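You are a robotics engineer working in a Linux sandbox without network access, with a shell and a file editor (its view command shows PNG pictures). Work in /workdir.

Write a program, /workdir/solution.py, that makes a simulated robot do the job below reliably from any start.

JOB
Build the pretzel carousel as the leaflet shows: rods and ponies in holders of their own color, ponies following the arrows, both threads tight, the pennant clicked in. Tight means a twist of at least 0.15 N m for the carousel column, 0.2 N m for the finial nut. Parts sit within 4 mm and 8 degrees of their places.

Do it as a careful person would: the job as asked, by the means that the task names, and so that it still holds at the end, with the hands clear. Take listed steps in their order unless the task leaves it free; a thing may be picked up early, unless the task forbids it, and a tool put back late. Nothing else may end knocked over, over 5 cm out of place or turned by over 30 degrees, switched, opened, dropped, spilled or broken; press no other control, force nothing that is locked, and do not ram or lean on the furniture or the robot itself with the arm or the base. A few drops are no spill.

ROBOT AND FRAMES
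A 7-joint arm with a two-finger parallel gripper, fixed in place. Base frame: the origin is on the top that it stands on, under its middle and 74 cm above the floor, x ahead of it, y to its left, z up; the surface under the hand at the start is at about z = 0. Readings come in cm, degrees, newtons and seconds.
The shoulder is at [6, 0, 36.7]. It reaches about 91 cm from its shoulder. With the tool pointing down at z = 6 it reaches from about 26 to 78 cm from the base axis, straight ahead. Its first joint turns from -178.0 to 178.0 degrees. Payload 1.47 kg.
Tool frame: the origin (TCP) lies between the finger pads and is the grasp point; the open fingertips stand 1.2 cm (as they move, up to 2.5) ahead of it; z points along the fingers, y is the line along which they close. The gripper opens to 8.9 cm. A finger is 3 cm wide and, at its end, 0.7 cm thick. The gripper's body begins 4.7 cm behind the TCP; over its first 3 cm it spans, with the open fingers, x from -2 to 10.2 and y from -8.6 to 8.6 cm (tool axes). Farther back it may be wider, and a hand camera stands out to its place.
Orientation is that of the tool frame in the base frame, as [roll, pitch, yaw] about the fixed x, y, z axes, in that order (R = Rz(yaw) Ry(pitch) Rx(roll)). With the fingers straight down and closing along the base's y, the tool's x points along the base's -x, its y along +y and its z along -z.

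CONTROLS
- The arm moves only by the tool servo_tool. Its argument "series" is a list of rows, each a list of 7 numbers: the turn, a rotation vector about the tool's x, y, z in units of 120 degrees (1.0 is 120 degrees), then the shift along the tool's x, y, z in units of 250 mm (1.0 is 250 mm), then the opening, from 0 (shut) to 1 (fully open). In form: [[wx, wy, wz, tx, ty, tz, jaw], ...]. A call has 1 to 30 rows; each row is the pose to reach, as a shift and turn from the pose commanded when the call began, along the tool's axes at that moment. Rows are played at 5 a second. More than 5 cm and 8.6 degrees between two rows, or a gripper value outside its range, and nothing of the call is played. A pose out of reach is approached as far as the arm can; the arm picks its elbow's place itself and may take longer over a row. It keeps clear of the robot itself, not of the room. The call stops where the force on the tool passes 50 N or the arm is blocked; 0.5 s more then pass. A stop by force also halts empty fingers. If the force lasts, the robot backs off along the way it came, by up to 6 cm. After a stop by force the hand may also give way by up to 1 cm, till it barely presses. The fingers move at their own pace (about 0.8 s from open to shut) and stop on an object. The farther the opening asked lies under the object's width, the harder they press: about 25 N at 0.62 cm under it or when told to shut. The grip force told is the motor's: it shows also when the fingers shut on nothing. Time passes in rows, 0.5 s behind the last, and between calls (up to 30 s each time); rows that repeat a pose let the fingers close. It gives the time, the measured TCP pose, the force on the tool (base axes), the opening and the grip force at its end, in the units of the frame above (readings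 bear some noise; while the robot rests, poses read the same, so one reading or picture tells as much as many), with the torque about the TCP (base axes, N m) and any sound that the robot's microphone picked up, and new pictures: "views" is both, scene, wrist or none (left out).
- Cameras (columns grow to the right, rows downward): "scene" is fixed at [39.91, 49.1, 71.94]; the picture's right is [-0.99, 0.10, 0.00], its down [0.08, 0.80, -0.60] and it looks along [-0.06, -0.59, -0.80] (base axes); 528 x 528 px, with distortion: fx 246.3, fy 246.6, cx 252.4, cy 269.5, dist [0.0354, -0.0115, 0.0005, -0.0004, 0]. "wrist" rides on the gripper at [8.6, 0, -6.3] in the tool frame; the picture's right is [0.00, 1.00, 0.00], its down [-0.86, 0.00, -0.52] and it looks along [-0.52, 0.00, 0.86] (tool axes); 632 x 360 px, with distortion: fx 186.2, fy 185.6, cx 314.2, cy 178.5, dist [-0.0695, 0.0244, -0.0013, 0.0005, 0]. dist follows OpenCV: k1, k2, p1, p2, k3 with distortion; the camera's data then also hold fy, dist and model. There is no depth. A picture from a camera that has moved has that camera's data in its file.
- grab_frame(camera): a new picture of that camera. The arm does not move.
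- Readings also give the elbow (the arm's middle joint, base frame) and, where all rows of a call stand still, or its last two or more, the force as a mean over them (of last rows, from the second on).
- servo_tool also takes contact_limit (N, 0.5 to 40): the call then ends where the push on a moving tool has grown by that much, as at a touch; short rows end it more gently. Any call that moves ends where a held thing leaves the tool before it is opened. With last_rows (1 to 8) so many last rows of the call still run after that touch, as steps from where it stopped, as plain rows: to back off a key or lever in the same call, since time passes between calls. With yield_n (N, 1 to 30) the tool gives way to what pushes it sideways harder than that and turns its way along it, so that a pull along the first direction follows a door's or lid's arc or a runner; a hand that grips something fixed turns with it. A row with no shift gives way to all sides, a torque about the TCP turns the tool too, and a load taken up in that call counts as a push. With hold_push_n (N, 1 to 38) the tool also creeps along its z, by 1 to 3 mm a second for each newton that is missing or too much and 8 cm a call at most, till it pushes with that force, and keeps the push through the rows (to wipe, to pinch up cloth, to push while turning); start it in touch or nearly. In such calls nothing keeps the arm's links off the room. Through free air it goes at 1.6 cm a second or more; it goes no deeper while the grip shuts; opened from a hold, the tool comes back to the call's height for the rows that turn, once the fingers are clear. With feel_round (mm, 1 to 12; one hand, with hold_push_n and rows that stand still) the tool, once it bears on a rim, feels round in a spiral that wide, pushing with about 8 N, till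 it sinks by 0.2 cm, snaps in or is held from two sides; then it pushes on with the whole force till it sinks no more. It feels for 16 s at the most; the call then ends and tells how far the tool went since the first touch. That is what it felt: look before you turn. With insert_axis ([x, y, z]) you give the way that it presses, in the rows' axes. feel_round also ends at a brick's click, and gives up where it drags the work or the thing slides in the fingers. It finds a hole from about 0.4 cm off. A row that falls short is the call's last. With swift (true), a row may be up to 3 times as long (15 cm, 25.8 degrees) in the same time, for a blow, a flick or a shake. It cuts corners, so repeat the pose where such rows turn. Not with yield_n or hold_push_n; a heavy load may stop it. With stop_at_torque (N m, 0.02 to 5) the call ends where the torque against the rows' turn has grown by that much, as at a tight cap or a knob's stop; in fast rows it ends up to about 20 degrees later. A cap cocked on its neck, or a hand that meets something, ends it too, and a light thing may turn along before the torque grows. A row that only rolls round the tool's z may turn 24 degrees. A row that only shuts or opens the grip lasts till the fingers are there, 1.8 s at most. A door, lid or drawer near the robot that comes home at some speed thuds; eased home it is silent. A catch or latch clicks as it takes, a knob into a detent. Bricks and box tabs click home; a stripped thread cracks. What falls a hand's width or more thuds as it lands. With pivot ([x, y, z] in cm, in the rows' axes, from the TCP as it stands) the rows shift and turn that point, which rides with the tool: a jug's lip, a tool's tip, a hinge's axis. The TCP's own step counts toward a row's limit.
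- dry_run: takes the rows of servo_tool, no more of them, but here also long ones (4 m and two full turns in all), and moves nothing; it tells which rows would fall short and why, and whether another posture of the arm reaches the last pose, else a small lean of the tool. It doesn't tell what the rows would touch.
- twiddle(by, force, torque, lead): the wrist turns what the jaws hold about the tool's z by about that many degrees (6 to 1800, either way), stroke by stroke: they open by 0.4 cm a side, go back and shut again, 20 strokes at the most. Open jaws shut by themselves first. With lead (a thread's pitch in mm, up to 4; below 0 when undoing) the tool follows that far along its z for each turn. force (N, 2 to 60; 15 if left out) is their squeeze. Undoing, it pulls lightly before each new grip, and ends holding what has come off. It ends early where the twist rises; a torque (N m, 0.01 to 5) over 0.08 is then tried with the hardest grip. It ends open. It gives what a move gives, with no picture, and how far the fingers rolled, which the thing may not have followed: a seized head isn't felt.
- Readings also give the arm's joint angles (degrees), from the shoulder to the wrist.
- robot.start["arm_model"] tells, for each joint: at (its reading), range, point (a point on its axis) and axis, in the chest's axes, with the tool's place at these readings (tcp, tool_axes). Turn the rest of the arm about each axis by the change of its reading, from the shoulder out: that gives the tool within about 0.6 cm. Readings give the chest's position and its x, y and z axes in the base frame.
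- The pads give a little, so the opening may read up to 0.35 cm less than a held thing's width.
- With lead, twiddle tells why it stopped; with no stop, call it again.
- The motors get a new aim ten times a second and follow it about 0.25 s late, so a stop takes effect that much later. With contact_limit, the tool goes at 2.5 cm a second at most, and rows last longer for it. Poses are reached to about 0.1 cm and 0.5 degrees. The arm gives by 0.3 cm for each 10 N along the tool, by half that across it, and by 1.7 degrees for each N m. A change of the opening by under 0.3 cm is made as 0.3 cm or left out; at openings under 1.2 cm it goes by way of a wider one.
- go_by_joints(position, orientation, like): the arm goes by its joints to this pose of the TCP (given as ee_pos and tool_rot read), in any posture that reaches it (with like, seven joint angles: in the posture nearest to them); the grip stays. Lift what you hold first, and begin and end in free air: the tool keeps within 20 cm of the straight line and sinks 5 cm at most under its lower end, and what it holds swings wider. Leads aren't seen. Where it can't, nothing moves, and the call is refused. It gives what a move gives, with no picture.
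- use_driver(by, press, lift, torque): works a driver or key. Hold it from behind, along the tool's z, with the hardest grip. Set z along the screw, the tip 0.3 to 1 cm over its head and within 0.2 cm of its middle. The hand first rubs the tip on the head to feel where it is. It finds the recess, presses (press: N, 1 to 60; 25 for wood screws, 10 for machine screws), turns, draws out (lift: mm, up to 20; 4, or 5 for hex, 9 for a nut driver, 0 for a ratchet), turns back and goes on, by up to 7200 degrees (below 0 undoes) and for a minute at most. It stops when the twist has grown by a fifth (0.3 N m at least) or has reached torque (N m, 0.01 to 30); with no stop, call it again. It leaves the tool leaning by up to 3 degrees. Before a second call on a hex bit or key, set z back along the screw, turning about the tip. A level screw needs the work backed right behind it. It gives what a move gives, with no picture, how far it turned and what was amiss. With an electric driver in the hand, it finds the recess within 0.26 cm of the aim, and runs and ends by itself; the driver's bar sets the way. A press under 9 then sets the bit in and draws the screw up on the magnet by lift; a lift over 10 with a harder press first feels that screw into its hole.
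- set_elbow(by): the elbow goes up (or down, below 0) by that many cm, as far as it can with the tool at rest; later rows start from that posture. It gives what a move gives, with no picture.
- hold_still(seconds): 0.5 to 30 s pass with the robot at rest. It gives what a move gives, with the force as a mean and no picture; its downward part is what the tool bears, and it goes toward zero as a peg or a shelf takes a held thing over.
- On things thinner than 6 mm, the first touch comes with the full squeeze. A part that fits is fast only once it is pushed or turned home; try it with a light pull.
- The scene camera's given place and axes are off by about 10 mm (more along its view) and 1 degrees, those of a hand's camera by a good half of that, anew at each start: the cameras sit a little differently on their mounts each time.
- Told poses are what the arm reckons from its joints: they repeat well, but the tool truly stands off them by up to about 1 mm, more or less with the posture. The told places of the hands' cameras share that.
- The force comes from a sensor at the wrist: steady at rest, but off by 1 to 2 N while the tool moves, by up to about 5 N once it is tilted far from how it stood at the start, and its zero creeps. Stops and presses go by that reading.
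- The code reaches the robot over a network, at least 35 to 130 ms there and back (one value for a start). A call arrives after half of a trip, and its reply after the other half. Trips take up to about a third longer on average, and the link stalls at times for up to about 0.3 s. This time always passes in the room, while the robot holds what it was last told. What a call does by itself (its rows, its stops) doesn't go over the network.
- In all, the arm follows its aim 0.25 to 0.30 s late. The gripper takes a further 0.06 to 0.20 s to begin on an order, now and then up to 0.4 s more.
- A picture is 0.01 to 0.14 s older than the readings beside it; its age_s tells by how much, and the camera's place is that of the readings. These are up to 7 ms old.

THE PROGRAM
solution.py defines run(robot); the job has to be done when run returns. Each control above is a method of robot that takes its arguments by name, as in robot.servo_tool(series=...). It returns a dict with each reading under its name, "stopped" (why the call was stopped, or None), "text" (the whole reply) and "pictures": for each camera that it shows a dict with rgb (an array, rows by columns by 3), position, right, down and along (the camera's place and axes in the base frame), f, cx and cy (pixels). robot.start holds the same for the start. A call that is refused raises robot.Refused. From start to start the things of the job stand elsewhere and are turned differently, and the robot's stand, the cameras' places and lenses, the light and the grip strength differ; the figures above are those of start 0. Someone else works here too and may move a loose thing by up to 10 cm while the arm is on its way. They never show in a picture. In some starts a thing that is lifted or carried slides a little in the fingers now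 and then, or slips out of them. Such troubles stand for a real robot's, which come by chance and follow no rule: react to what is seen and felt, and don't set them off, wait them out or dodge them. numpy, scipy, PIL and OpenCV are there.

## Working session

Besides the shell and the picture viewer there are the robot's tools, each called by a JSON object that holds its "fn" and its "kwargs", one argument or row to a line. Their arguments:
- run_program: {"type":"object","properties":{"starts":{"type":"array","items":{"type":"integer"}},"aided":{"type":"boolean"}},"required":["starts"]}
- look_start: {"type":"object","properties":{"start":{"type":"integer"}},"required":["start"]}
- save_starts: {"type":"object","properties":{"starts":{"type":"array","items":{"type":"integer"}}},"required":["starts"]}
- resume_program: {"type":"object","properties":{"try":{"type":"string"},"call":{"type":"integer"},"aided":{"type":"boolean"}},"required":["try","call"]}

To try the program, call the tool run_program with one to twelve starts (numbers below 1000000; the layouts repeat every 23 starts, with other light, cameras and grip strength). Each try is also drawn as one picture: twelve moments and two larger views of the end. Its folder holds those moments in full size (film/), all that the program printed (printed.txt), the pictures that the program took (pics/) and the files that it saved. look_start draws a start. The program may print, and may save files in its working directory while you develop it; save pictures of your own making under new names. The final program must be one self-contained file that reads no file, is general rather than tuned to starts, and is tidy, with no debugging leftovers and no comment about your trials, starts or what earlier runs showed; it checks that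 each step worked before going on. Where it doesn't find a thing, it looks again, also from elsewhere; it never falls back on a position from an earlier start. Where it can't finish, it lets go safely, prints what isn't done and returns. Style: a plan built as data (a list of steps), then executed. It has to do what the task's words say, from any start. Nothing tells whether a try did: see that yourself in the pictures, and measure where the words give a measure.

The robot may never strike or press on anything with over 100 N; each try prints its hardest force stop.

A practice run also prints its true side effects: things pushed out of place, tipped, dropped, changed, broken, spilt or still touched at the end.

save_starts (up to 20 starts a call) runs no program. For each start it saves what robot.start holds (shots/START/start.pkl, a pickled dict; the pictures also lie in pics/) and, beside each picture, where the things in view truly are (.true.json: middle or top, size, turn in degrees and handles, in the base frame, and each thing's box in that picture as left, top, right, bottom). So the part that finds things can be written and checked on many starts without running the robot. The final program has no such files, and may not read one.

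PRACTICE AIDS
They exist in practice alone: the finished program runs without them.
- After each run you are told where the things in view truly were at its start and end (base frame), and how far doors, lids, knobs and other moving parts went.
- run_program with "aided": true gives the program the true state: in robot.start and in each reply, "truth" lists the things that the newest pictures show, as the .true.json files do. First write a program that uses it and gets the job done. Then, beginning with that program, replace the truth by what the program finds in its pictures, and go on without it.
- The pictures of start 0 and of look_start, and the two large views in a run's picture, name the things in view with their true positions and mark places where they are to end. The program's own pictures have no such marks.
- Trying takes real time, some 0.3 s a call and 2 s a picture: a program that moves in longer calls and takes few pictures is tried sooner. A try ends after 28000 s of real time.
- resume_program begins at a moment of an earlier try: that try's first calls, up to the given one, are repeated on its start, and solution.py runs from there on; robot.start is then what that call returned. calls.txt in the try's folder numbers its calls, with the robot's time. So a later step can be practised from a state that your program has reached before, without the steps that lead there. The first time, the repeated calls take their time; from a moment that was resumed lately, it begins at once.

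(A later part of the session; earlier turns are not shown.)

```bash
cd /workdir && cat src/q_job.py
```

```text
# ---------------------------------------------------------------- the job

THREAD_PITCH = 1.35
TRIES = 12

# For each thread: how far it goes down (cm), the twist at which spinning ends, the one asked for and the one aimed at.
Thread = collections.namedtuple("Thread", "travel snug tight firm")
THREADS = {COLUMN: Thread(0.5, 0.12, 0.15, 0.21), NUT: Thread(0.85, 0.25, 0.2, 0.25)}


class Job:
    """Carries out the plan step by step, checks each step and mends what it can."""

    def __init__(self, robot):
        self.arm, self.kit, self.motion, self.scene = Arm(robot), Kit(), Motion(robot.start), Scene()
        self.eyes, self.planner = Eyes(Mover(self.arm, self.motion, self.scene)), Planner(self.motion, self.scene)
        self.hands, self.plan = Hands(self.eyes, self.planner), []

    def prepare(self):
        """Looks the kit over and makes the plan."""
        self.scene.table = Table([View(picture) for picture in self.arm.reading["pictures"].values()], doubt=2.5)
        self.eyes.study(self.kit, self.eyes.take_stock(self.kit))
        self.plan = make_plan(self.kit, self.motion.kin.shoulder)

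    def find_again(self, thing):
        """Looks for a thing anew; the steps that handle it are then open again."""
        thing = thing.root() if thing.fast else thing
        steps = [step for step in self.plan if step.thing is thing and step.skill != "look_over"]
        for step in steps:
            step.done = False
        self.eyes.locate(thing, [step.seat for step in steps])

    def confirm(self, thing):
        """Makes sure that a thing sits where it was put; where two looks don't make that plain, it is searched for."""
        if not (self.eyes.sits(thing, [self.eyes.look()]) or self.eyes.sits(thing, self.eyes.face(thing))):
            self.settle_doubt(thing)

    def settle_doubt(self, thing):
        seat = thing.seat
        self.find_again(thing)
        if thing.seat is not seat:
            raise Trouble(f"the {thing} doesn't sit right")

    def enclose(self, thing, grips, to_turn=False):
        self.hands.set_aside()
        move = (self.planner.hold_to_turn if to_turn else self.planner.hold)(thing, grips, near=self.arm.joints)
        if not move:
            raise NoWay(f"the {thing} can't be reached")
        self.hands.enclose(thing, move.grip, move.stances[0])

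    def make_room_round(self, base, _):
        """Shifts the bare base where the hand can't get all round it, or where it rests on another thing."""
        if base.guests:
            return
        if base.held:
            self.hands.set_aside()
        level = bool(base.T[2, 3] < 0.3)
        caution, self.motion.caution = self.motion.caution, 1.3 * self.motion.caution
        site = self.planner.better_site(base, [step for step in self.plan if step.seat], level)
        self.motion.caution = caution
        if site:
            self.hands.let_go(base, site, self.hands.bring(base, site))
            self.eyes.track(base, [self.eyes.look()])
        elif not level:
            raise NoWay(f"the {base} can't be set level", base)

    def seat(self, thing, seat):
        if thing.seat is not seat:
            self.hands.let_go(thing, seat, self.hands.bring(thing, seat))
        self.confirm(thing)

    def look_over(self, base, _):
        """Makes sure from all sides that no pony has been knocked, nor a rod as long as the canopy doesn't shut them in.
        After a search for one of them, the rest are looked over anew."""
        outward = heading(base.T[:3, 3] - self.motion.kin.shoulder)
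        ponies = sorted(self.kit.ponies, key=lambda pony: wrap(heading((pony.T - base.T)[:3, 3]) - outward))
        parts = ponies + ([] if self.kit.canopy.host is base else self.kit.rods)
        while parts:
            flanks = {pony: self.eyes.face(pony) for pony in ponies}
            views = sum(flanks.values(), [])
            self.eyes.track(base, views)
            doubtful = [part for part in parts if self.eyes.sits(part, flanks.get(part, views), 0.48) is False]
            for part in doubtful:
                self.settle_doubt(part)
            parts = [part for part in parts if doubtful and part not in doubtful]

    def screw_on(self, thing, seat):
        thread, grips = THREADS[thing.shape], thing.shape.rests["upright"].grips
        if thing.seat is seat:
            self.enclose(thing, suited(grips, seat))
        else:
            thing.settle(seat, self.hands.bring(thing, seat))
        slid = self.hands.height_over(thing.T @ self.hands.grip.pose)
        if slid > 0.3:
            self.arm.set_jaws(self.hands.grip.opening)
            self.arm.slide(shifted(self.arm.T, -slid * UP), 0.2, contact_limit=TOUCH)
        start, roll = self.arm.T, self.arm.joints[6]
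        if not any(self.arm.call("twiddle", by=1800, torque=thread.snug, lead=THREAD_PITCH)["stopped"] for _ in range(5)):
            raise Trouble(f"the thread of the {thing} doesn't take", thing)
        drift = (self.arm.T - start)[:3, 3] * (1, 1, 0)
        seat.host.local, thing.local = shifted(seat.host.T, drift), shifted(seat.pose, -thread.travel * UP)
        self.hands.way_back, thing.fast = [p + drift for p in self.hands.way_back], True
        self.arm.set_jaws(self.hands.grip.opening)
        widest = max(grip.width for grip in grips)
        if self.hands.grip.width < widest:
            self.hands.withdraw()
            self.enclose(thing, [grip for grip in grips if grip.width == widest], to_turn=True)
        else:
            self.arm.roll(roll - self.arm.joints[6])
        felt = self.hands.wrench(thing, thread.firm)
        self.hands.withdraw()
        if felt < thread.tight + 0.01:
            raise Trouble(f"the {thing} took a twist of only {felt:.2f} N m")

    def click_in(self, thing, seat):
        def clicked():
            return self.arm.clicks > 0

        if thing.seat is not seat:
            self.arm.clicks = 0
            turn = self.hands.bring(thing, seat)
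            unpressed = self.arm.force
            self.hands.press(12, 0.6, clicked)
            if not clicked() and (thing.T - seat_pose(seat))[2, 3] < -0.55:
                down_the_slope = (self.arm.force - unpressed)[:2]
                self.hands.reckon_aside(thing, 0.8 * (norm(down_the_slope) > 2), down_the_slope)
                raise Trouble(f"the {thing} has missed its hole", seat.host)
            self.hands.let_go(thing, seat, turn)
        if not clicked():
            self.enclose(thing, PENNANT_PUSHES)
            self.hands.press(38, 1.5, clicked)
            self.hands.withdraw()
        thing.fast = clicked()
        if not thing.fast:
            self.confirm(thing)
            raise Trouble(f"the {thing} didn't click")

    def recover(self, trouble):
        """Gets the hand free and finds again what has gone astray."""
        lost = self.hands.back_out() or trouble.thing
        if lost and lost.host and not lost.held:
            carrier = lost.root()
            if carrier is not self.kit.base or not self.eyes.sees(carrier, [self.eyes.look()], NEARLY_KNOWN):
                self.find_again(carrier)
        if lost:
            self.find_again(lost)

    def carry_out(self, step):
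        self.motion.caution = 0.5 if step.put_off else 1.0
        getattr(self, step.skill)(step.thing, step.seat)
        step.done, self.planner.failed = True, []
        print("done:", step)

    def next_step(self):
        """The step to try next; None when all are done, or when a stage can't be finished."""
        left = [step for step in self.plan if not step.done]
        ready = [step for step in left if step.stage == left[0].stage and step.tries < TRIES]
        return min(ready, key=lambda step: (not step.thing.held, step.put_off), default=None)

    def execute(self):
        while step := self.next_step():
            try:
                self.carry_out(step)
            except Trouble as trouble:
                print(f"{step}: {trouble}")
                step.tries += 1
                step.put_off += isinstance(trouble, NoWay)
                try:
                    self.recover(trouble)
                except Trouble as further:
                    print(f"{step}: {further}")
                    step.tries += 1
                    step.put_off += 1

    def stand_down(self):
        """Leaves the hand empty and clear; where no place can be planned, the load is set down right below."""
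        with contextlib.suppress(Trouble):
            if not self.hands.back_out():
                self.hands.set_aside()
        with contextlib.suppress(Trouble):
            if self.arm.guests and self.hands.holds():
                self.hands.way_back = [self.arm.T[:3, 3]]
                self.hands.release_below()
            self.hands.withdraw()
            self.hands.mover.retreat()


def run(robot):
    job = Job(robot)
    try:
        job.prepare()
        job.execute()
    except Exception as error:
        print(f"given up: {error!r}")
    if not job.plan:
        print("not done: the whole job")
        return
    job.stand_down()
    for step in job.plan:
        if not step.done:
            print("not done:", step)
```

```bash
cd /workdir && cat src/l_eyes.py; cat src/j_arm.py
```

```text
# ---------------------------------------------------------------- looking and finding

ON_THE_TABLE = (1, 1, 0, 0, 0, 5)
PROPPED_UP = (1, 1, 0.6, 5, 5, 5)
NEARLY_KNOWN = (0.4, 0.4, 0.1, 0, 0, 2)
IN_A_HOLDER = (0.25, 0.25, 0.05, 0.2, 0.2, 1.5)
IN_A_ROUND_HOLDER = (0.25, 0.25, 0.05, 0.2, 0.2, 10)
LEANING = (0.2, 0.2, 0.1, 3, 3, 3)
SPINNING = (0.1, 0.1, 0.05, 0, 0, 4)
ANY_WAY = (0.6, 0.6, 0.6, 15, 15, 15)
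SLIDING = (0, 0, 0.3, 0, 0, 0)
SLIDING_AND_ROCKING = (0.02, 0.15, 0.3, 4, 0.5, 0)
SLIDING_AND_ROLLING = (0.15, 0.15, 0.4, 4, 5, 0)

# How a thing may have moved in the fingers, the likeliest first: drop, pitch, roll, the spread of the fit and a handicap.
SLIPS = dict.fromkeys((BASE, GUIDE, CANOPY, NUT), [(drop, 0, 0, SLIDING, 0.1 * bool(drop)) for drop in (0, 0.5, 1, -0.5)])
SLIPS[PONY] = [(drop, pitch, 0, SLIDING_AND_ROCKING, 0.1 * bool(drop or pitch))
               for drop, pitch in itertools.product((0, 0.5, -0.6), (0, 6, 12, 18))]
SLIPS[PONY] += [(drop, pitch, roll, SLIDING_AND_ROLLING, 0.18)
                for roll, drop, pitch in itertools.product((0, 12, -12, 25, -25, 38, -38), (0, 0.6, -0.9), (0, 10))]
WIDE_SEARCH = (9, 7, 4, 2.5, 1.5)

# Rounds of a search: the sides to look from (none: all over the table), the distance and the lean of the camera,
# how many of the earlier views are kept, how far the search reaches and how convincing its result has to be.
SEARCH_ROUNDS = [((-120, 0, 120), 28, -5, 0, 20, 0.7), ((-60, 60, 180), 21, -15, 3, 30, 0.55),
                 ((), 38, 0, 0, 200, 0.7), ((-135, -45, 45, 135), 22, -15, 0, 15, 0.45)]
PONY_HEAD = [(1.3, 0, 4.9), (1.6, 0, 5.3), (2.0, 0, 5.0), (1.0, 0, 4.8)]
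ARROW_BARBS = [(0.2, -0.32, 0), (0.2, 0.32, 0), (0.35, -0.25, 0), (0.35, 0.25, 0)]


def least_match(thing):
    """The share of a thing's outline that has to lie on edges; the holders have many faint ones."""
    return 0.3 if thing.shape in CARRIERS else 0.42


class Eyes:
    """Takes pictures with the hand's camera and keeps the scene in step with them."""

    def __init__(self, mover):
        self.mover, self.arm, self.motion, self.scene = mover, mover.arm, mover.motion, mover.scene
        self.mount = np.eye(4)

    def look(self):
        return View(self.arm.picture(), self.mount, hand_blocks(self.arm.width).moved(self.arm.T), bulk(self.arm.guests))

    def views_of(self, target, distance, side=None, lean=-31):
        """A picture of a point from a free place near the wished one, in a list that is empty where there is none."""
        load = bulk(self.arm.guests).moved(inv(self.arm.T))
        aims = [CAMERA_PLACE + distance * (CAMERA_LOOK + (0, aside, 0)) / math.hypot(1, aside) for aside in (0, 0.9, -0.9)]
        aims = aims[1:] if load.hides(CAMERA_PLACE, np.array(aims[:1]), 0.2)[0] else aims[:1]
        choices = list(itertools.product(range(0, 360, 20), (-60, -45, -31, -15, 0, 15), aims))
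        goals = [hand_pose(target, s, t) @ frame(-aim) for s, t, aim in choices]
        options = [(0.5 * strain + abs(t - lean) / 15 + norm(q - self.arm.joints) / 80
                    + (0 if side is None else abs(wrap(s - side)) / 15), goal, q)
                   for (s, t, _), goal, postures in zip(choices, goals, self.motion.postures(goals))
                   for strain, q in postures]
        hiders = STAND + bulk(thing for thing in self.scene.others() if thing.shape is LEAFLET)
        places = ((goal, q) for _, goal, q in sorted(options, key=first)
                  if not hiders.hides(apply(goal, CAMERA_PLACE), target[None])[0])
        return [self.look()] if self.mover.go_to_any(places) else []

    def face(self, thing):
        """A picture of a thing from low down on its outer side, which shows best how it sits."""
        side = heading((thing.T - thing.root().T)[:3, 3])
        return self.views_of(thing.middle(), 24, side, 15) or [self.look()]

    def survey(self, columns, rows, distance):
        """Pictures that together cover the table."""
        shoulder = self.motion.kin.shoulder * (1, 1, 0)
        spots = [apply(self.scene.table.T, (x, y, 0)) - shoulder for x in columns for y in rows]
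        spots = [shoulder + d * np.clip(norm(d), 28, 68) / norm(d) for d in spots]
        views = []
        while spots:
            spots.sort(key=lambda spot: -norm(spot - self.arm.T[:3, 3]))
            views += self.views_of(spots.pop(), distance)
        return views

    def chart(self, views):
        return Chart(self.scene.table, views, STAND + bulk(t for t in self.scene.others() if t.shape is LEAFLET))

    def taken(self, thing):
        return cylinder(11, 0, 8) + bulk(self.scene.others(thing.family()))

    def find(self, thing, chart):
        """Puts a thing where the chart's views show it best; tells whether its colours and its outline bear that out."""
        results, rest = [], thing.rest
        for score, pose in chart.search(thing, rest, self.taken(thing)):
            fit = Fit(thing.put(pose), self.scene, ON_THE_TABLE)
            adjust([fit], chart.views, WIDE_SEARCH)
            results.append((score * fit.match, score > 0.5 and fit.match > least_match(thing), thing.T))
        _, there, pose = max(results, key=first)
        thing.put(pose, rest=rest)
        return there

    def sees(self, thing, views, spread, least=0.42, focus=None):
        """Fits a thing to the views; tells whether it is there, or gives None where too little of it would show.
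        A pony's whole outline is proof enough, whatever a sheen makes of its colour."""
        before, fit = thing.local, Fit(thing, self.scene, spread, focus=focus)
        adjust([fit], views, (6, 4, 2.5, 1.5))
        there, shows = bool(fit.match > least), fit.count >= (40 if thing.shape in CARRIERS else 12)
        if thing.colour and not (thing.shape is PONY and fit.match > 0.75 and fit.count > 60):
            there &= bool(agreement(*thing.painted(thing.shape.spots)[0], views, fit.hiders) > 0.2)
        thing.local = shifted(thing.local, (before - thing.local)[2, 3] * UP) if there and shows else before
        return there if shows else None

    def sits(self, thing, views, least=0.55):
        """Whether the views plainly show a thing where it was put; None where too little of it would show."""
        with in_thought([thing]):
            return self.sees(thing, views, LEANING, least)

    def pick_out(self, thing, views, spread):
        """A slim outline may catch on the wrong side of its thing: moves it aside where the fit is clearly better from there."""
        def outcome(aside):
            thing.local = shifted(before, aside * across)
            return self.conviction(thing, views, spread) - 0.15 * bool(aside)

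        before, across = thing.local, views[0].T[:3, 0] @ thing.host.T[:3, :3]
        thing.local = shifted(before, max((0, 0.45, -0.45), key=outcome) * across)

    def track(self, thing, views, focus=None):
        """Keeps a thing's pose in step with the views. How far away the pennant stands, its socket tells better."""
        thing = thing.root() if thing.fast else thing
        stands, before = thing.host and thing.rest == "upright", thing.local
        spread = (IN_A_ROUND_HOLDER if thing.seat.turns is ROUND else IN_A_HOLDER) if stands else NEARLY_KNOWN
        if stands and thing.shape in SLIM:
            self.pick_out(thing, views, spread)
        if self.sees(thing, views, spread, least_match(thing), focus) is False:
            raise Missing(thing)
        if stands and thing.shape is PENNANT:
            sight = np.cross(UP, views[0].T[:3, 0]) @ thing.host.T[:3, :3]
            thing.local = shifted(thing.local, ((before - thing.local)[:3, 3] @ sight) * sight)

    def track_in_hand(self, thing, views):
        """Notes how the held thing has slid in the fingers, and how a pony has turned. Slim things show too little
        of that, and so does a thing that is seen end on, or a pony that is seen edge on."""
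        start, waist = thing.T, frame((0, 0, 3.3))
        about = frame((start @ waist)[:3, 3], rot("z", heading(self.arm.T[:3, 1]) - 90))
        results, sight = [(0.35, start)], apply(inv(start @ waist), views[0].eye) * (thing.shape is not PONY, 1, 0)
        for drop, pitch, roll, spread, handicap in SLIPS.get(thing.shape, ())[:None if norm(sight) > 1.5 else 1]:
            turned = start @ waist @ frame(R=rot("y", -pitch) @ rot("x", roll)) @ inv(waist)
            thing.local = inv(self.arm.T) @ shifted(turned, -drop * UP)
            fit = Fit(thing, self.scene, spread, about)
            adjust([fit], views, (4, 2.5, 1.5))
            results.append((fit.match - handicap - (fit.count < 12), thing.T))
            if max(results, key=first)[0] > 0.85 - handicap:
                break
        T = max(results, key=first)[1]
        slid = ((start - T) @ waist)[2, 3]
        thing.local = inv(self.arm.T) @ shifted(T, slid * (abs(slid) < 0.35) * UP)

    def hole_offset(self, seat, views):
        """How far the hole in a seat's guide stands to the side of the seat."""
        if not seat.guide:
            return np.zeros(3)
        self.sees(seat.guide, views, SPINNING)
        return min(apply(seat.guide.T, GUIDE_HOLES) - seat_pose(seat)[:3, 3], key=norm) * (1, 1, 0)

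    def conviction(self, thing, views, spread):
        """Fits a thing to the views; tells how well its outline and its colours then agree with them, from 0 to 1."""
        fit = Fit(thing, self.scene, spread)
        adjust([fit], views, (6, 4, 3, 2, 1.5))
        colours = [agreement(colour, P, views, fit.hiders) for colour, P in thing.painted(thing.shape.body + thing.marks)]
        return fit.match * fit.count / (fit.count + 15) * min(1, 0.3 + np.mean(colours))

    def guesses(self, thing, views, seats, spot, reach):
        """Poses that a thing may have within reach of a spot, each with the spread of its fit and a weight."""
        def lying(pose):
            may_be_propped = shape is BASE and not thing.guests and self.scene.room_round(thing.put(pose)) < 0.7
            return PROPPED_UP if may_be_propped else ON_THE_TABLE

        last, shape, chart = thing.T, thing.shape, self.chart(views)
        for seat in (seat for seat in seats if norm(seat_pose(seat)[:3, 3] - spot) < reach + 10):
            turns = seat.turns if len(seat.turns) < 3 else range(0, 360 // len(shape.turns), 20)
            yield from ((seat_pose(seat, turn), LEANING, 1.1) for turn in turns)
        for rest in shape.rests:
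            for _, pose in chart.search(thing.put(last), rest, self.taken(thing), spot, reach):
                yield pose, lying(pose), 0.85 if shape in CARRIERS and turn_between(pose, last) > 90 else 1.1
        yield last, lying(last) if shape in CARRIERS else ANY_WAY, 1.0
        if shape not in CARRIERS:
            places = chart.places[::2, ::2].reshape(-1, 3)
            places = places[np.linalg.norm((places - spot)[:, :2], axis=1) < reach]
            places, around = np.concatenate([places + z * UP for z in np.arange(0.5, 18)]), self.scene.others([thing])
            places = places[np.abs((self.scene.table.top + bulk(around)).nearest(places) - 2) < 2.5]
            for pose in tumbled_poses(thing, views, [other for other in around if other.shape not in CARRIERS], places):
                yield pose, ANY_WAY, 1.0

    def likeliest(self, thing, views, seats, spot, reach):
        """The most convincing pose of a thing, with its conviction."""
        with in_thought([thing]):
            return max(((weight * self.conviction(thing.put(pose), views, spread), thing.T)
                        for pose, spread, weight in self.guesses(thing, views, seats, spot, reach)), key=first)

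    def locate(self, thing, seats):
        """Looks for a thing that may have moved, going on from the likeliest place so far till it is convincing."""
        seats = self.scene.vacant([seat for seat in (*seats, *thing.berths) if seat], thing)
        if thing.held:
            below, fall = self.scene.obstacles(), (shifted(thing.T, -z * UP) for z in np.arange(0, thing.T[2, 3] + 10, 0.5))
            thing.put(next((T for T in fall if below.gap(moved_balls(T, thing.shape.balls)) < 0.3), thing.T), rest=thing.rest)
        spot, views, best = thing.middle(), [], (0, None)
        for sides, distance, lean, kept, reach, enough in SEARCH_ROUNDS:
            views = views[:kept]
            for side in heading(spot - self.motion.kin.shoulder) + np.array(sides):
                views += self.views_of(spot, distance + 6 * (thing.shape in CARRIERS), side, lean)
            views += [] if sides else self.survey((-45, -15, 15, 45), (-18, 18), distance)
            found = self.likeliest(thing, views, seats, spot, reach) if len(views) > 1 else (0, None)
            best = max(best, found, key=first)
            if best[0] > enough:
                return thing.lay(best[1], seats)
            if best[0] > 0.3 or (found[0] and not sides):
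                spot = apply((best if sides else found)[1], thing.shape.balls[:, :3]).mean(axis=0)
        raise Missing(thing)

    def take_stock(self, kit):
        """Finds every thing of the kit, looking again from other places while one is missing."""
        self.arm.slide(shifted(self.arm.T, max(0, TALLEST + 8 - self.arm.T[2, 3]) * UP))
        views = []
        for columns, rows, distance in (((-33, 0, 33), (-15, 15), 46), ((-45, -15, 15, 45), (-25, 0, 25), 50)):
            views += self.survey(columns, rows, distance)
            self.scene.table, self.scene.things, missing = Table(views), [], []
            chart = self.chart(views)
            self.find(kit.base, chart)
            self.mount = adjust([Fit(kit.base, self.scene, ON_THE_TABLE)], views, WIDE_SEARCH, self.mount)
            chart = self.chart(views)
            for thing in kit.loose:
                if not self.find(thing, chart):
                    missing.append(thing)
                    continue
                self.scene.things += thing.family()
                chart = self.chart(views) if thing is kit.leaflet else chart
            if not missing:
                break
        if set(missing) - {kit.peg_block}:
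            raise Trouble("not found: " + ", ".join(map(str, missing)))
        self.scene.explored = True
        return views

    def study(self, kit, views):
        """Looks closely at the holders, so as to settle the camera's mount, all colours and all directions."""
        shoulder, close = self.motion.kin.shoulder, []
        for turn in (0, 40):
            outward = heading(kit.base.T[:3, 3] - shoulder)
            wishes = [(kit.base, (0, 0, BASE_TOP), 26, outward + s, -10) for s in (-120, -40, 40, 120)]
            wishes += [(kit.tray, (0, 0, 4), 27, yaw_of(kit.tray.T) + s, 10) for s in (-90, 90)]
            wishes += [(kit.rack, (0, 11.8, 4), 20, yaw_of(kit.rack.T) + 90, 0)]
            for thing, point, distance, side, lean in wishes:
                close += self.views_of(apply(thing.T, point), distance, side + turn, lean)
            self.mount = adjust([Fit(thing, self.scene, ON_THE_TABLE) for thing in (kit.base, kit.guide, kit.canopy)],
                                views + close, (4, 2.5, 1.5, 1.5), self.mount)
            adjust([Fit(thing, self.scene, ON_THE_TABLE) for thing in self.scene.things if not thing.host], views + close)
            if close and self.read_colours(kit, views + close) & self.read_directions(kit, close):
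                return
        raise Trouble("the colours or directions of the parts can't be made out")

    def read_colours(self, kit, views):
        """Names the colours of parts and holders; tells whether there is a holder for each part."""
        def colour_of(thing, P, colours):
            hiders = STAND + bulk(self.scene.others([thing]))
            return max(colours, key=lambda colour: agreement(colour, apply(thing.T, P), views, hiders))

        for part, colours in [(rod, ROD_COLOURS) for rod in kit.rods] + [(pony, PONY_COLOURS) for pony in kit.ponies]:
            part.colour = colour_of(part, part.shape.spots[0][1], colours)
        rims = [(apply(T, CUP_RIM), ROD_COLOURS) for T in CUPS] + [(apply(T, SLOT_RIM), PONY_COLOURS) for T in SLOTS]
        kit.base.marks = [(colour_of(kit.base, P, colours), P) for P, colours in rims]
        return sorted(part.colour for part in kit.rods + kit.ponies) == sorted(colour for colour, _ in kit.base.marks)

    def read_directions(self, kit, views):
        """Makes out which way the arrows, the ponies and the pennant point; tells whether all of it was plain."""
        half_turn = flat(0, 0, 180)
        lightness = [tones_at(np.concatenate([apply(kit.base.T @ T @ turn, ARROW_BARBS) for T in ARROWS]), views, STAND)[:, 2]
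                     for turn in (np.eye(4), half_turn)]
        margins = [np.mean(lightness[0]) - np.mean(lightness[1])]
        kit.ride = 0 if margins[0] > 0 else 180
        for pony in kit.ponies:
            hiders = STAND + bulk(self.scene.others([pony]))
            ahead, behind = (agreement(pony.colour, apply(T, PONY_HEAD), views, hiders) for T in (pony.T, pony.T @ half_turn))
            pony.local = pony.local if ahead > behind else pony.local @ half_turn
            margins.append(ahead - behind)
        pennant = kit.pennant
        hiders = STAND + bulk(self.scene.others([pennant, kit.rack]))
        cloth = apply(PENNANT_SAG, pennant.shape.spots[0][1])
        flags = {yaw: agreement("green", apply(seat_pose(pennant.seat, yaw), cloth), views, hiders)
                 for yaw in range(0, 360, 10)}
        yaw = max(flags, key=flags.get)
        pennant.local = pennant.seat.pose @ flat(0, 0, yaw) @ PENNANT_SAG
        return min(np.abs(margins)) > 0.08


# ---------------------------------------------------------------- the arm

class Arm:
    """The robot's controls in terms of frames, with the latest readings. It is the host of what it holds."""

    def __init__(self, robot):
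        self.robot, self.reading, self.guests, self.clicks, self.arrived = robot, robot.start, [], 0, True
        self.asked, self.asked_width = self.T, min(robot.start["gripper_width"], FULL_OPENING)

    @property
    def T(self):
        return frame(self.reading["ee_pos"], Rotation.from_euler("xyz", self.reading["tool_rot"], degrees=True).as_matrix())

    @property
    def joints(self):
        return np.array(self.reading["joint angles"], float)

    @property
    def width(self):
        return self.reading["gripper_width"]

    @property
    def force(self):
        return np.array(self.reading["contact_force"], float)

    def call(self, control, asked=None, **arguments):
        """Uses a control; 'asked' is the pose that it leaves commanded, where that is known."""
        try:
            self.reading = getattr(self.robot, control)(**arguments)
        except self.robot.Refused as refusal:
            raise Trouble(f"{control} was refused: {refusal}") from refusal
        there = asked is not None and norm((asked - self.T)[:3, 3]) < 0.4 and turn_between(asked, self.T) < 2
        self.arrived = there and not self.reading["stopped"]
        self.asked = asked if self.arrived else self.T
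        for report in self.reading["text"].splitlines():
            self.clicks += report.startswith("heard") and ("snap" in report or "click" in report)
            if "leant on" in report or "passed its limit" in report:
                print("warning:", report)
        return self.reading

    def play(self, rows, **options):
        """Plays rows of a shift (cm) and a turn (degrees) in the tool's frame; tells whether it got to their end."""
        series = [[*map(float, np.r_[row[3:] / 120, row[:3] / 25]), self.asked_width / FULL_OPENING] for row in rows]
        self.call("servo_tool", self.asked @ twist(rows[-1]), series=series, views="none", **options)
        return self.arrived

    def slide(self, goal, step=3.0, turn=6.0, **options):
        """Moves the tool straight to the goal; tells whether it got there without a stop."""
        for _ in range(6):
            way = untwist(inv(self.asked) @ goal)
            n = max(1, math.ceil(norm(way[:3]) / step), math.ceil(norm(way[3:]) / turn))
            rows = [way * k / n for k in range(1, min(n, 29) + 1)]
            if not self.play(rows + rows[-1:], **options):
                break
            if n <= 29:
                return True
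        return False

    def roll(self, angle):
        """Turns the last joint by an angle, the long way round if need be."""
        self.play(np.linspace(np.zeros(6), (0, 0, 0, 0, 0, angle), 2 + int(abs(angle) / 13)))

    def set_jaws(self, width):
        self.asked_width = min(max(width, 0.0), FULL_OPENING)
        self.play([np.zeros(6)])

    def swing(self, goal, posture):
        yaw = yaw_of(goal)
        R = rot("z", -yaw) @ goal[:3, :3]
        orientation = [heading((R[1, 1], -R[1, 2])), heading((R[0, 0], -R[2, 0])), yaw]
        self.call("go_by_joints", goal, position=goal[:3, 3].tolist(), orientation=orientation, like=posture.tolist())

    def picture(self, camera="wrist"):
        return self.robot.grab_frame(camera=camera)["pictures"][camera]
```

```bash
cd /workdir && cat sol_pull.py; grep -n "PENNANT" src/*.py | grep -v "n_hands\|q_job\|l_eyes"; cat devrun.py; cat sol_dev.py
```

```text
import sys; sys.path.insert(0,'/workdir')
import dev, traceback
from lib import *
def run(robot):
    r=dev.Spy(robot); job=Job(r); job.prepare()
    rng=np.random.default_rng(int(abs(robot.start['pictures']['scene']['position'][0])*1000))
    h,pl,arm,p,rack=job.hands,job.planner,job.arm,job.kit.pennant,job.kit.rack
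    def P(*a): dev.P('##',*a)
    def tr(name): return next((x for x in (r.truth or []) if name in x['name']),None)
    def rest(n=3):
        o=[]
        for _ in range(n): arm.play([np.zeros(6)]); o.append(np.r_[arm.force,arm.reading['torque']])
        return np.mean(o,axis=0)
    for rod in job.kit.rods:
        try:
            m=pl.hold(rod,rod.grips(),near=arm.joints); h.take(rod,m.grip,m.stances[0]); h.lay_down(rod)
        except Trouble as e:
            P('rod',e); h.back_out()
            for t in arm.guests[:]: t.put(flat(200,200))
    socket=p.berths[0]
    for k in range(15):
        try:
            method=['A','B','J'][k%3] if k<15 else 'AB'[k%2]
            fl=wrap(yaw_of(p.T)-yaw_of(rack.T)); sw=min((0,35,-35,55,-55),key=lambda s:abs(wrap(fl+s-90))+rng.uniform(0,110))
            m=pl.hold(p,[g._replace(cost=rng.uniform(0,3)) for g in p.grips() if g.swivel==sw and g.opening>=(2.2,3.4,4.6)[(sw!=0)+(abs(sw)>40)]],near=arm.joints) or pl.hold(p,p.grips(),near=arm.joints)
            grip=m.grip; h.enclose(p,grip,m.stances[0]); t0=tr('pennant'); r0=tr('rod holder')
            z=rest(); h.shut(p); a=rest()-z
            gripped=arm.T; off=untwist(inv(gripped)@p.T@grip.pose)*(1,0,1,0,1,0); loc=twist(off)@inv(grip.pose)@flat(0,0,grip.swivel)
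            T=gripped@loc; piv=frame(apply(T,(0,0,.5))); ax=np.cross(T[:3,2],UP); ax/=norm(ax)
            ang={'A':0,'B':4.5,'J':-3}[method]; R=arm.asked[:3,:3]
            if ang: arm.slide(piv@twist(np.r_[0,0,0,ang*ax])@inv(piv)@arm.asked,turn=2,contact_limit=BUMP)
            if method=='J': R=arm.asked[:3,:3]
            low=arm.asked; b=rest()-z
            arm.slide(frame(h.way_back[0],R),1.2); c=rest()-z
            arm.slide(shifted(arm.asked,2*UP),1.2); d=rest()-z
            view=job.eyes.look(); r1=tr('rod holder')
            v=job.eyes.look() if 0 else view
            with in_thought([rack]):
                f=Fit(rack,job.scene,NEARLY_KNOWN); adjust([f],[v],(6,4,2.5,1.5))
            stuck=bool(r1 and r1['centre'][2]>1.8); P('   fit n%d m%.2f'%(f.count,f.match),'pic',r.n-1)
            P(k,method,'flag %4.0f sw %3d'%(wrap(yaw_of(p.T)-yaw_of(rack.T)),grip.swivel),'true tilt',t0 and t0['tilt'],'dyaw',t0 and round(wrap(t0['yaw']-yaw_of(p.T))),'STUCK' if stuck else 'free',r0 and r0['centre'],r1 and (r1['centre'],r1['tilt']))
            for nm,v in zip(('shut','tip','gate','+2'),(a,b,c,d)): P('      ',nm,v[:3].round(1),v[3:].round(3))
            arm.slide(frame(h.way_back[0],R),.6,contact_limit=BUMP); arm.slide(low,.4,contact_limit=TOUCH)
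            if h.height_over(low)<.4:
                arm.slide(gripped,turn=2,contact_limit=BUMP)
                arm.set_jaws(grip.opening); h.withdraw(); p.settle(socket,yaw_of(T)-yaw_of(rack.T))
                if stuck or not r1: job.eyes.track(rack,job.eyes.views_of(rack.middle(),28))
            else:
                p.put(loc,arm); h.misses=0; h.withdraw()
                wish=rng.choice([90,90,90,45,135,0,180,270])
                g=h.grip._replace(pose=inv(p.local))
                mv=next(filter(None,(pl.hold(p,[g],socket._replace(turns=(t,)),arm.joints) for t in sorted(ROUND,key=lambda t:abs(wrap(t-wish))))))
                turn=h.lower(p,mv.seat,mv.stances[-1]); h.let_go(p,socket,turn)
            p.local=p.local@PENNANT_SAG
        except Trouble as e:
            P(k,'trouble',e)
            try:
                job.recover(e); h.set_aside()
                if p.host is not rack: break
                p.local=socket.pose@flat(0,0,yaw_of(p.local))@PENNANT_SAG
            except Trouble: break
        except Exception: P(traceback.format_exc()); break
src/f_shapes.py:215:PENNANT = Shape(
src/f_shapes.py:228:PENNANT_PUSHES = [grip._replace(opening=0) for grip in pinches((0, 0, 4.9), 0, ROUND, (-15, 0, 15))]
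src/f_shapes.py:232:PENNANT_SOCKET = flat(0, 11.8, 0, 1.27)
src/f_shapes.py:233:PENNANT_SAG = frame(R=rot("y", 7))
src/f_shapes.py:266:SLIM = (ROD, COLUMN, PENNANT)
src/p_kit.py:32:        socket = Seat(self.rack, PENNANT_SOCKET, ROUND, 1.8, 1.0)
src/p_kit.py:33:        self.pennant = Thing("pennant", PENNANT, None, [socket]).settle(socket)
# development: runs lib's job with logging of calls and fits
import sys; sys.path.insert(0,'/workdir')
import lib, dev, pickle, numpy as np, builtins, traceback, time, resource
from lib import *
SH={k:v for k,v in vars(lib).items() if isinstance(v,Shape)}
class Pk(pickle.Pickler):
    def persistent_id(s,o):
        if isinstance(o,Shape): return [k for k,v in SH.items() if v is o][0]
        if isinstance(o,dev.Spy): return 'robot'
def save(o,path): Pk(open(path,'wb')).dump(o)
def load(path,robot=None):
    class Up(pickle.Unpickler):
        def persistent_load(s,k): return robot if k=='robot' else SH[k]
    return Up(open(path,'rb')).load()
def room(t):
    x,y=t.half; far=-np.sign(inv(t.T)[1,3]); b=STAND+box(-x,x,far*y,far*(y+80),-10,TALLEST,t.T)
    for s in(-1,1): b+=box(s*(x-2),s*(x+80),-200,200,-10,200,t.T)
    return b
def err(t,T,truth):
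    c=[x for x in (truth or []) if x['name'].split()[-1]==t.name.split()[-1] and (not t.colour or t.colour in x['name'])]
    if not c: return ''
    b=t.shape.balls; mid=apply(T,((b[:,:3]-b[:,3:]).min(0)+(b[:,:3]+b[:,3:]).max(0))/2*(0,0,1)); x=min(c,key=lambda x:norm(mid-x['centre']))
    return '| at %s err %s tilt %s'%(x['centre'],np.round(mid-x['centre'],2),x['tilt'])
def main(robot,resume=None,drops=None,skip=()):
    pickle.dump(dict(robot.start),open('start.pkl','wb'))
    r=dev.Spy(robot); P=dev.P; t0=time.time()
    def pr(*a):
        P("##",*a,'[%.0fs]'%(time.time()-t0)); a[0]=="not done:" and a[1].stage>1 and getattr(robot,"quiet",0) or builtins.print(*a)
    lib.print=pr
    adj=lib.adjust
    def adjust(fits,views,*a,**k):
        B=[f.thing.T for f in fits]; out=adj(fits,views,*a,**k)
        if len(fits)==1 and getattr(r,'busy',0):
            f=fits[0]; t=f.thing; D=inv(f.about)@t.T@inv(B[0])@f.about; e=''
            c=[x for x in (r.truth or []) if x['name'].split()[-1]==t.name.split()[-1]]
            if c:
                mid=apply(t.T,(t.shape.balls[:,:3].min(0)+t.shape.balls[:,:3].max(0))/2*(0,0,1)); x=min(c,key=lambda x:norm(mid-x['centre']))
                e='| err %s z0 %.1f/%.1f tilt %s'%(np.round(mid-x['centre'],2)[:2],t.T[2,3],x['foot_top_z'][0],x['tilt'])
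                if t.shape in(BASE,GUIDE,PONY): e+=' dyaw %.1f'%wrap(yaw_of(t.T)-x['yaw'],60)
            P('   fit',t,'HELD' if t.held else '','n%d m%.2f'%(f.count,f.match),np.round(D[:3,3],2),np.round(Rotation.from_matrix(D[:3,:3]).as_rotvec(degrees=True),1),e)
        return out
    lib.adjust=adjust
    prep=Job.prepare
    def prepare(s):
        if resume:
            j=load(resume,r); s.__dict__.update(j.__dict__); s.arm.reading=robot.start; r.calls=int(resume.split('job')[-1].split('.')[0])
            s.scene.table.room=room(s.scene.table)
        else: prep(s)
        r.busy=1; r.job=s; pr('prepared')
    Job.prepare=prepare
    co=Job.carry_out
    def carry_out(s,step):
        save(s,'job%04d.pkl'%r.calls); return co(s,step)
    Job.carry_out=carry_out
    ex=Job.execute
    def execute(s):
        try: ex(s)
        except Exception: P(traceback.format_exc()); raise
    Job.execute=execute
    lik=Eyes.likeliest
    def likeliest(s,thing,views,seats,spot,reach):
        r.busy=0; save((s,thing,seats,spot,reach,[v.n for v in views]),'loc%04d.pkl'%r.calls); out=lik(s,thing,views,seats,spot,reach); r.busy=1
        P('   locate',thing,len(views),'conv %.2f'%out[0],'tilt %.0f'%np.degrees(np.arccos(np.clip(out[1][2,2],-1,1))),err(thing,out[1],r.truth)); return out
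    Eyes.likeliest=likeliest
    if drops:
        rng=np.random.default_rng(int(abs(robot.start['pictures']['scene']['position'][0])*1000)); wd=Hands.withdraw; sw=Mover.swing; cd=Hands.come_down; plan={}
        def let(a,t):
            plan[id(t)]=None; P('## DROP',t,np.round(t.T[:3,3],1)); w=a.asked_width; a.set_jaws(a.width+1.0); a.play([np.zeros(6)]*2); a.set_jaws(w)
        def mode(a):
            t=next(iter(a.guests),None)
            if t and id(t) not in plan: plan[id(t)]=rng.choice(['lift','way','down'],p=drops.get('p',(.3,.5,.2))) if rng.random()<drops.get(t.name,0) else None
            return t,plan.get(id(t))
        def withdraw(h):
            t,m=mode(h.arm)
            if m=='lift' and h.way_back: h.arm.slide(frame(h.arm.T[:3,3]+rng.uniform(.1,1)*(h.way_back[-1]-h.arm.T[:3,3]),h.arm.T[:3,:3]),1.2); let(h.arm,t)
            wd(h)
        def swing(m,posture,goal=None,halvings=3):
            t,k=mode(m.arm)
            if k=='way' and halvings==3 and (goal is not None or rng.random()<.5):
                plan[id(t)]=None; sw(m,m.arm.joints+rng.uniform(.1,1)*(posture-m.arm.joints)); let(m.arm,t); raise Trouble('the held thing left the tool')
            return sw(m,posture,goal,halvings)
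        def come_down(h,stance,aim):
            g=cd(h,stance,aim); t,m=mode(h.arm)
            if m=='down': h.arm.slide(frame(h.arm.T[:3,3]+rng.uniform(0,.8)*(h.way_back[-1]-h.arm.T[:3,3]),h.arm.T[:3,:3]),1.2); h.way_back.pop(0); let(h.arm,t); raise Trouble('the held thing left the tool')
            return g
        Hands.withdraw=withdraw; Mover.swing=swing; Hands.come_down=come_down
    if skip:
        mp=lib.make_plan; lib.make_plan=lambda *a:[s for s in mp(*a) if s.thing.name not in skip and s.skill not in skip]
    if resume: Job.__init__=lambda s,robot:None
    call=Arm.call
    def call2(s,control,asked=None,**k):
        out=call(s,control,asked,**k)
        if asked is not None and not out['stopped']: r.errs.append((control,len(k.get('series',[])),untwist(inv(asked)@s.T),(s.T-asked)[:3,3]))
        return out
    Arm.call=call2; r.errs=[]
    look=Eyes.look
    def look2(s):
        v=look(s); v.n=r.n-1
        rd=s.arm.reading; s.arm.reading={k:x for k,x in rd.items() if k not in('pictures','truth')}
        save(s,'s%03d.pkl'%(r.n-1)); s.arm.reading=rd; return v
    Eyes.look=look2
    try: lib.run(r)
    except Exception: P(traceback.format_exc()); raise
    finally: pickle.dump(r.errs,open('errs.pkl','wb')); P('## end real %.0fs cpu %.0fs mem %d'%(time.time()-t0,time.process_time(),resource.getrusage(0).ru_maxrss/1024))
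import sys; sys.path.insert(0,'/workdir')
import devrun
def run(robot): devrun.main(robot)
```

```bash
cd /workdir && sed -n 150,234p src/g_fit.py; grep -n "settle(\|Seat(" src/m_plan.py src/h_search.py src/k_mover.py; cat ed.py; cat dev.py | head -40; ls runs/074_start1120 | head; cat runs/077_start1132/printed.txt | tail -30
```

```text
            r = solid.outline(apply(inv(W), view.eye))
            rows.append(np.c_[apply(W, r[:, :3]), r[:, 3:6] @ W[:3, :3].T, r[:, 6:] @ W[:3, :3].T])
    rows = np.concatenate(rows)
    rows = rows[view.inside(view.project(rows[:, :3]), 5)]
    for blocks, grow in ((bulk(things), -0.06), (hiders, 0.1), (view.gripper if things[0].held else view.hand, 0.15)):
        rows = rows[~blocks.hides(view.eye, rows[:, :3], grow)]
    P, along = rows[:, :3], rows[:, 3:6] / np.linalg.norm(rows[:, 3:6], axis=1, keepdims=True)
    uv = view.project(P)
    tangent = view.project(P + 0.01 * along) - uv
    normal = tangent[:, ::-1] * (-1, 1) / (np.linalg.norm(tangent, axis=1, keepdims=True) + 1e-12)
    outward = ((view.project(P + 0.01 * rows[:, 6:]) - uv) * normal).sum(axis=1, keepdims=True)
    return P, uv, normal * np.sign(outward)


def edge_offsets(view, uv, normal, radius):
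    """Pixels along each normal to the nearest clear edge, or nan. A wide search heeds only where the table begins."""
    steps = np.arange(-radius - 1, radius + 1.01, 0.25)
    line = sample(view.likeness("table") if radius > 6 else view.smooth, uv[:, None] + normal[:, None] * steps[:, None])
    change, steps = line[:, 8:] - line[:, :-8], steps[4:-4]
    contrast = 50 * change if radius > 6 else np.linalg.norm(change, axis=2)
    peaks = np.zeros(contrast.shape, bool)
    peaks[:, 2:-2] = (contrast[:, 2:-2] >= contrast[:, 1:-3]) & (contrast[:, 2:-2] > contrast[:, 3:-1])
    k = np.clip(np.argmax(peaks * contrast * np.exp(-0.5 * (steps / radius) ** 2), axis=1), 2, len(steps) - 3)
    i = np.arange(len(k))
    a, b, c = contrast[i, k - 2], contrast[i, k], contrast[i, k + 2]
    offset = steps[k] + 0.5 * np.clip(0.5 * (a - c) / np.minimum(a - 2 * b + c, -1e-6), -1, 1)
    return np.where(peaks[i, k] & (b > 14), offset, np.nan)


class Fit:
    """A thing whose pose is to be fitted: 'spread' tells how far it may be off along and about the axes of the frame
    'about', and 'focus' is a point near which the outline counts most."""

    def __init__(self, thing, scene, spread, about=None, focus=None):
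        self.thing, self.spread, self.focus = thing, np.maximum(spread, 1e-4), focus
        self.members = [member for member in thing.family() if norm((member.T - thing.T)[:2, 3]) < 0.5]
        self.hiders = STAND + bulk(scene.others(self.members))
        self.about, self.before = frame(thing.T[:3, 3]) if about is None else about, thing.T
        self.count, self.match = 0, 0.0

    def weights(self, P):
        return np.ones(len(P)) if self.focus is None else 0.3 + 3 * np.exp(-((P - self.focus) ** 2).sum(axis=1) / 12)

    def set(self, x):
        T = self.about @ twist(x) @ inv(self.about) @ self.before
        self.thing.local = inv(self.thing.host.T) @ T if self.thing.host else T


def slopes(T, P, pull):
    """Change of the pixel offsets with a shift (cm) and a turn (degrees) in the frame T."""
    pull = pull @ T[:3, :3]
    return np.c_[pull, np.cross(apply(inv(T), P), pull) * math.pi / 180]


def adjust(fits, views, radii=(5, 3, 2, 1.5), mount=None):
    """Moves the things till their outlines lie on the pictures' edges; with 'mount' also the camera on its bracket."""
    spread = np.concatenate([fit.spread for fit in fits] + [np.full(6, 1e-4 if mount is None else 0.7)])
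    x = np.zeros(len(spread))
    for radius in radii:
        A, b, heed, owner = [], [], [], []
        for (k, fit), view in itertools.product(enumerate(fits), views):
            P, uv, normal = seen_outline(fit.members, view, fit.hiders)
            pull = np.stack([((view.project(P + 0.01 * e) - uv) * normal).sum(axis=1) * 100 for e in np.eye(3)], axis=1)
            J = np.zeros((len(P), len(x)))
            J[:, 6 * k:6 * k + 6], J[:, -6:] = slopes(fit.about @ twist(x[6 * k:6 * k + 6]), P, pull), -slopes(view.T, P, pull)
            A.append(J)
            b.append(edge_offsets(view, uv, normal, radius))
            heed.append(fit.weights(P))
            owner.append(np.full(len(P), k))
        A, b, heed, owner = map(np.concatenate, (A, b, heed, owner))
        found, b, step = np.isfinite(b), np.nan_to_num(b), np.zeros(len(x))
        for scale in np.maximum(0.35, 0.6 * radius * 0.7 ** np.arange(10)):
            weight = 2 * heed * found / (1 + ((b - A @ step) / scale / 1.5) ** 2) ** 2
            step = np.linalg.solve((A.T * weight) @ A + np.diag(spread ** -2), (A.T * weight) @ b - x / spread ** 2)
        close = found & (np.abs(b - A @ step) < 0.8)
        x += step
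        for k, fit in enumerate(fits):
            fit.set(x[6 * k:6 * k + 6])
            fit.count = int((owner == k).sum())
            fit.match = close[owner == k].sum() / max(fit.count, 1)
        for view in views if mount is not None else ():
            view.T = view.told @ mount @ twist(x[-6:])
    return None if mount is None else mount @ twist(x[-6:])


src/m_plan.py:24:        self.lift = (seat or thing.seat or Seat(None, None)).lift
src/m_plan.py:203:                        thing.settle(stopover, move.stances[1].turn)
src/m_plan.py:235:        return move._replace(seat=Seat(None, max(places, key=first)[1])) if places else None
src/m_plan.py:282:                thing.settle(seat, seat.turns[0])
src/m_plan.py:289:        sites = [Seat(None, base.T)] * may_stay + list(spots)
src/m_plan.py:294:                    base.settle(site, turn)
src/m_plan.py:300:                base.settle(site, site.turns[0])
def sub(path, a, b, n=1):
    path='/workdir/src/'+path if not path.startswith('/') else path
    s=open(path).read(); assert a in s,(path,a); open(path,'w').write(s.replace(a,b,n))
def between(path, a, b, new):
    path='/workdir/src/'+path
    s=open(path).read(); i=s.index(a); j=s.index(b,i) if b else len(s); open(path,'w').write(s[:i]+new+s[j:])
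# development wrapper: logs every call and keeps every picture
import sys; sys.path.insert(0,'/workdir')
import pickle, time, numpy as np
SKIP=('time','ee_pos','tool_rot','contact_force','torque','gripper_width','gripper_force','joint angles','elbow','chest position','chest axes',"joints allow a turn about the tool's z of",'stops so far','mean force','hardest press of base, trunk or arm so far')
def P(*a):
    with open('log.txt','a') as f: print(*a,file=f)
class Spy:
    def __init__(s,r): s.r=r; s.start=r.start; s.Refused=r.Refused; s.last=r.start; s.n=0; s.calls=0; s.truth=None
    def __getattr__(s,name):
        def f(**k):
            s.calls+=1
            try: l=getattr(s.r,name)(**k)
            except s.Refused as e: s.calls-=1; P(s.calls,name,'REFUSED',e,{a:np.round(b,1).tolist() for a,b in k.items() if a in('position','orientation','like')}); raise
            if name=='grab_frame':
                d=dict(l['pictures'][k['camera']]); d.update(ee_pos=s.last['ee_pos'],tool_rot=s.last['tool_rot'],w=s.last['gripper_width'],q=s.last['joint angles'],truth=l.get('truth'))
                s.truth=l.get('truth'); pickle.dump(d,open('p%03d.pkl'%s.n,'wb')); P(s.calls,'pic p%03d'%s.n); s.n+=1
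                return l
            o={a:(np.round(b,2).tolist() if not isinstance(b,str) else b) for a,b in k.items() if a not in('series','views','position','orientation','like')}
            q=np.array(l['joint angles']); ex=''
            if 'like' in k: ex='dq %.0f like(%s)'%(np.abs(q-k['like']).max(),','.join('%.1f'%x for x in k['like']))
            elif 'series' in k: ex='n%d d%.2f dq3 %.0f'%(len(k['series']),25*np.linalg.norm(k['series'][-1][3:6]),q[2]-s.last['joint angles'][2])
            P(s.calls,name[:5],o or '',ex,'t',l['time'],l['ee_pos'],l['tool_rot'],'F',l['contact_force'],'T',l['torque'],'w',l['gripper_width'],'q',[round(x) for x in q])
            t=[x for x in l['text'].split('\n') if x.split(':')[0] not in SKIP]
            if t: P('   ',[x.replace('the force on the tool changed by as much as was asked','TOUCH').split('; the commanded')[0] for x in t])
            s.last=l
            return l
        return f
calls.txt
film
film.png
pics
printed.txt
solution.py
done: seat the white rod
done: seat the pink rod
done: seat the pink rod
done: seat the pink rod
done: seat the purple pony
done: seat the purple pony
done: seat the yellow pony
done: seat the yellow pony
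seat the blue pony: the blue pony doesn't go in
done: seat the blue pony
done: seat the blue pony
done: look over the base
done: seat the canopy
done: screw on the finial nut
click in the pennant: the pennant has missed its hole
done: make room round the base
click in the pennant: the pennant has missed its hole
done: make room round the base
click in the pennant: the arm was stopped on its way: the held thing left the tool; the commanded pose is now the measured one
click in the pennant: no grip serves for the pennant
click in the pennant: no grip serves for the pennant
click in the pennant: no grip serves for the pennant
click in the pennant: no grip serves for the pennant
click in the pennant: no grip serves for the pennant
click in the pennant: no grip serves for the pennant
click in the pennant: no grip serves for the pennant
click in the pennant: no grip serves for the pennant
click in the pennant: no grip serves for the pennant
not done: click in the pennant
not done: look over the base
```

```bash
cd /workdir && for f in runs/0[5-7]*/log.txt; do awk -v f=$f '/done: seat the canopy/{c=1} c&&/locate base/{print f, $0}' $f; done 2>/dev/null | tail -40
```

```text
runs/059_start1036/log.txt    locate base 3 conv 0.58 tilt 0 | at [43.0, 6.9, 2.1] err [-0.08  0.04  0.01] tilt 0
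runs/059_start1036/log.txt    locate base 3 conv 0.58 tilt 0 | at [43.0, 6.9, 2.1] err [-0.08  0.04  0.01] tilt 0
runs/059_start1036/log.txt    locate base 3 conv 0.57 tilt 0 | at [43.0, 6.9, 2.1] err [-0.06 -0.03  0.01] tilt 0
runs/059_start1036/log.txt    locate base 3 conv 0.57 tilt 0 | at [43.0, 6.9, 2.1] err [-0.06 -0.03  0.01] tilt 0
runs/059_start2312/log.txt    locate base 3 conv 0.65 tilt 0 | at [27.5, -27.7, 2.1] err [0.01 0.   0.01] tilt 0
runs/059_start2312/log.txt    locate base 3 conv 0.65 tilt 0 | at [27.5, -27.7, 2.1] err [0.01 0.   0.01] tilt 0
runs/059_start2322/log.txt    locate base 3 conv 0.57 tilt 0 | at [39.4, 8.1, 2.1] err [0.   0.02 0.01] tilt 0
runs/059_start2322/log.txt    locate base 3 conv 0.57 tilt 0 | at [39.4, 8.1, 2.1] err [0.   0.02 0.01] tilt 0
runs/069_start1066/log.txt    locate base 3 conv 0.46 tilt 0 | at [40.6, 23.7, 2.1] err [ 0.08 -0.02  0.01] tilt 0
runs/069_start1066/log.txt    locate base 3 conv 0.46 tilt 0 | at [40.6, 23.7, 2.1] err [ 0.08 -0.02  0.01] tilt 0
runs/069_start1066/log.txt    locate base 8 conv 0.60 tilt 0 | at [40.6, 23.7, 2.1] err [ 0.08 -0.06  0.01] tilt 0
runs/069_start1079/log.txt    locate base 3 conv 0.57 tilt 0 | at [47.1, 1.3, 2.1] err [ 0.   -0.    0.01] tilt 0
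runs/069_start1079/log.txt    locate base 3 conv 0.57 tilt 0 | at [47.1, 1.3, 2.1] err [ 0.   -0.    0.01] tilt 0
runs/069_start1079/log.txt    locate base 3 conv 0.59 tilt 0 | at [47.1, 1.3, 2.1] err [-0.   -0.02  0.01] tilt 0
runs/069_start1079/log.txt    locate base 3 conv 0.59 tilt 0 | at [47.1, 1.3, 2.1] err [-0.   -0.02  0.01] tilt 0
```

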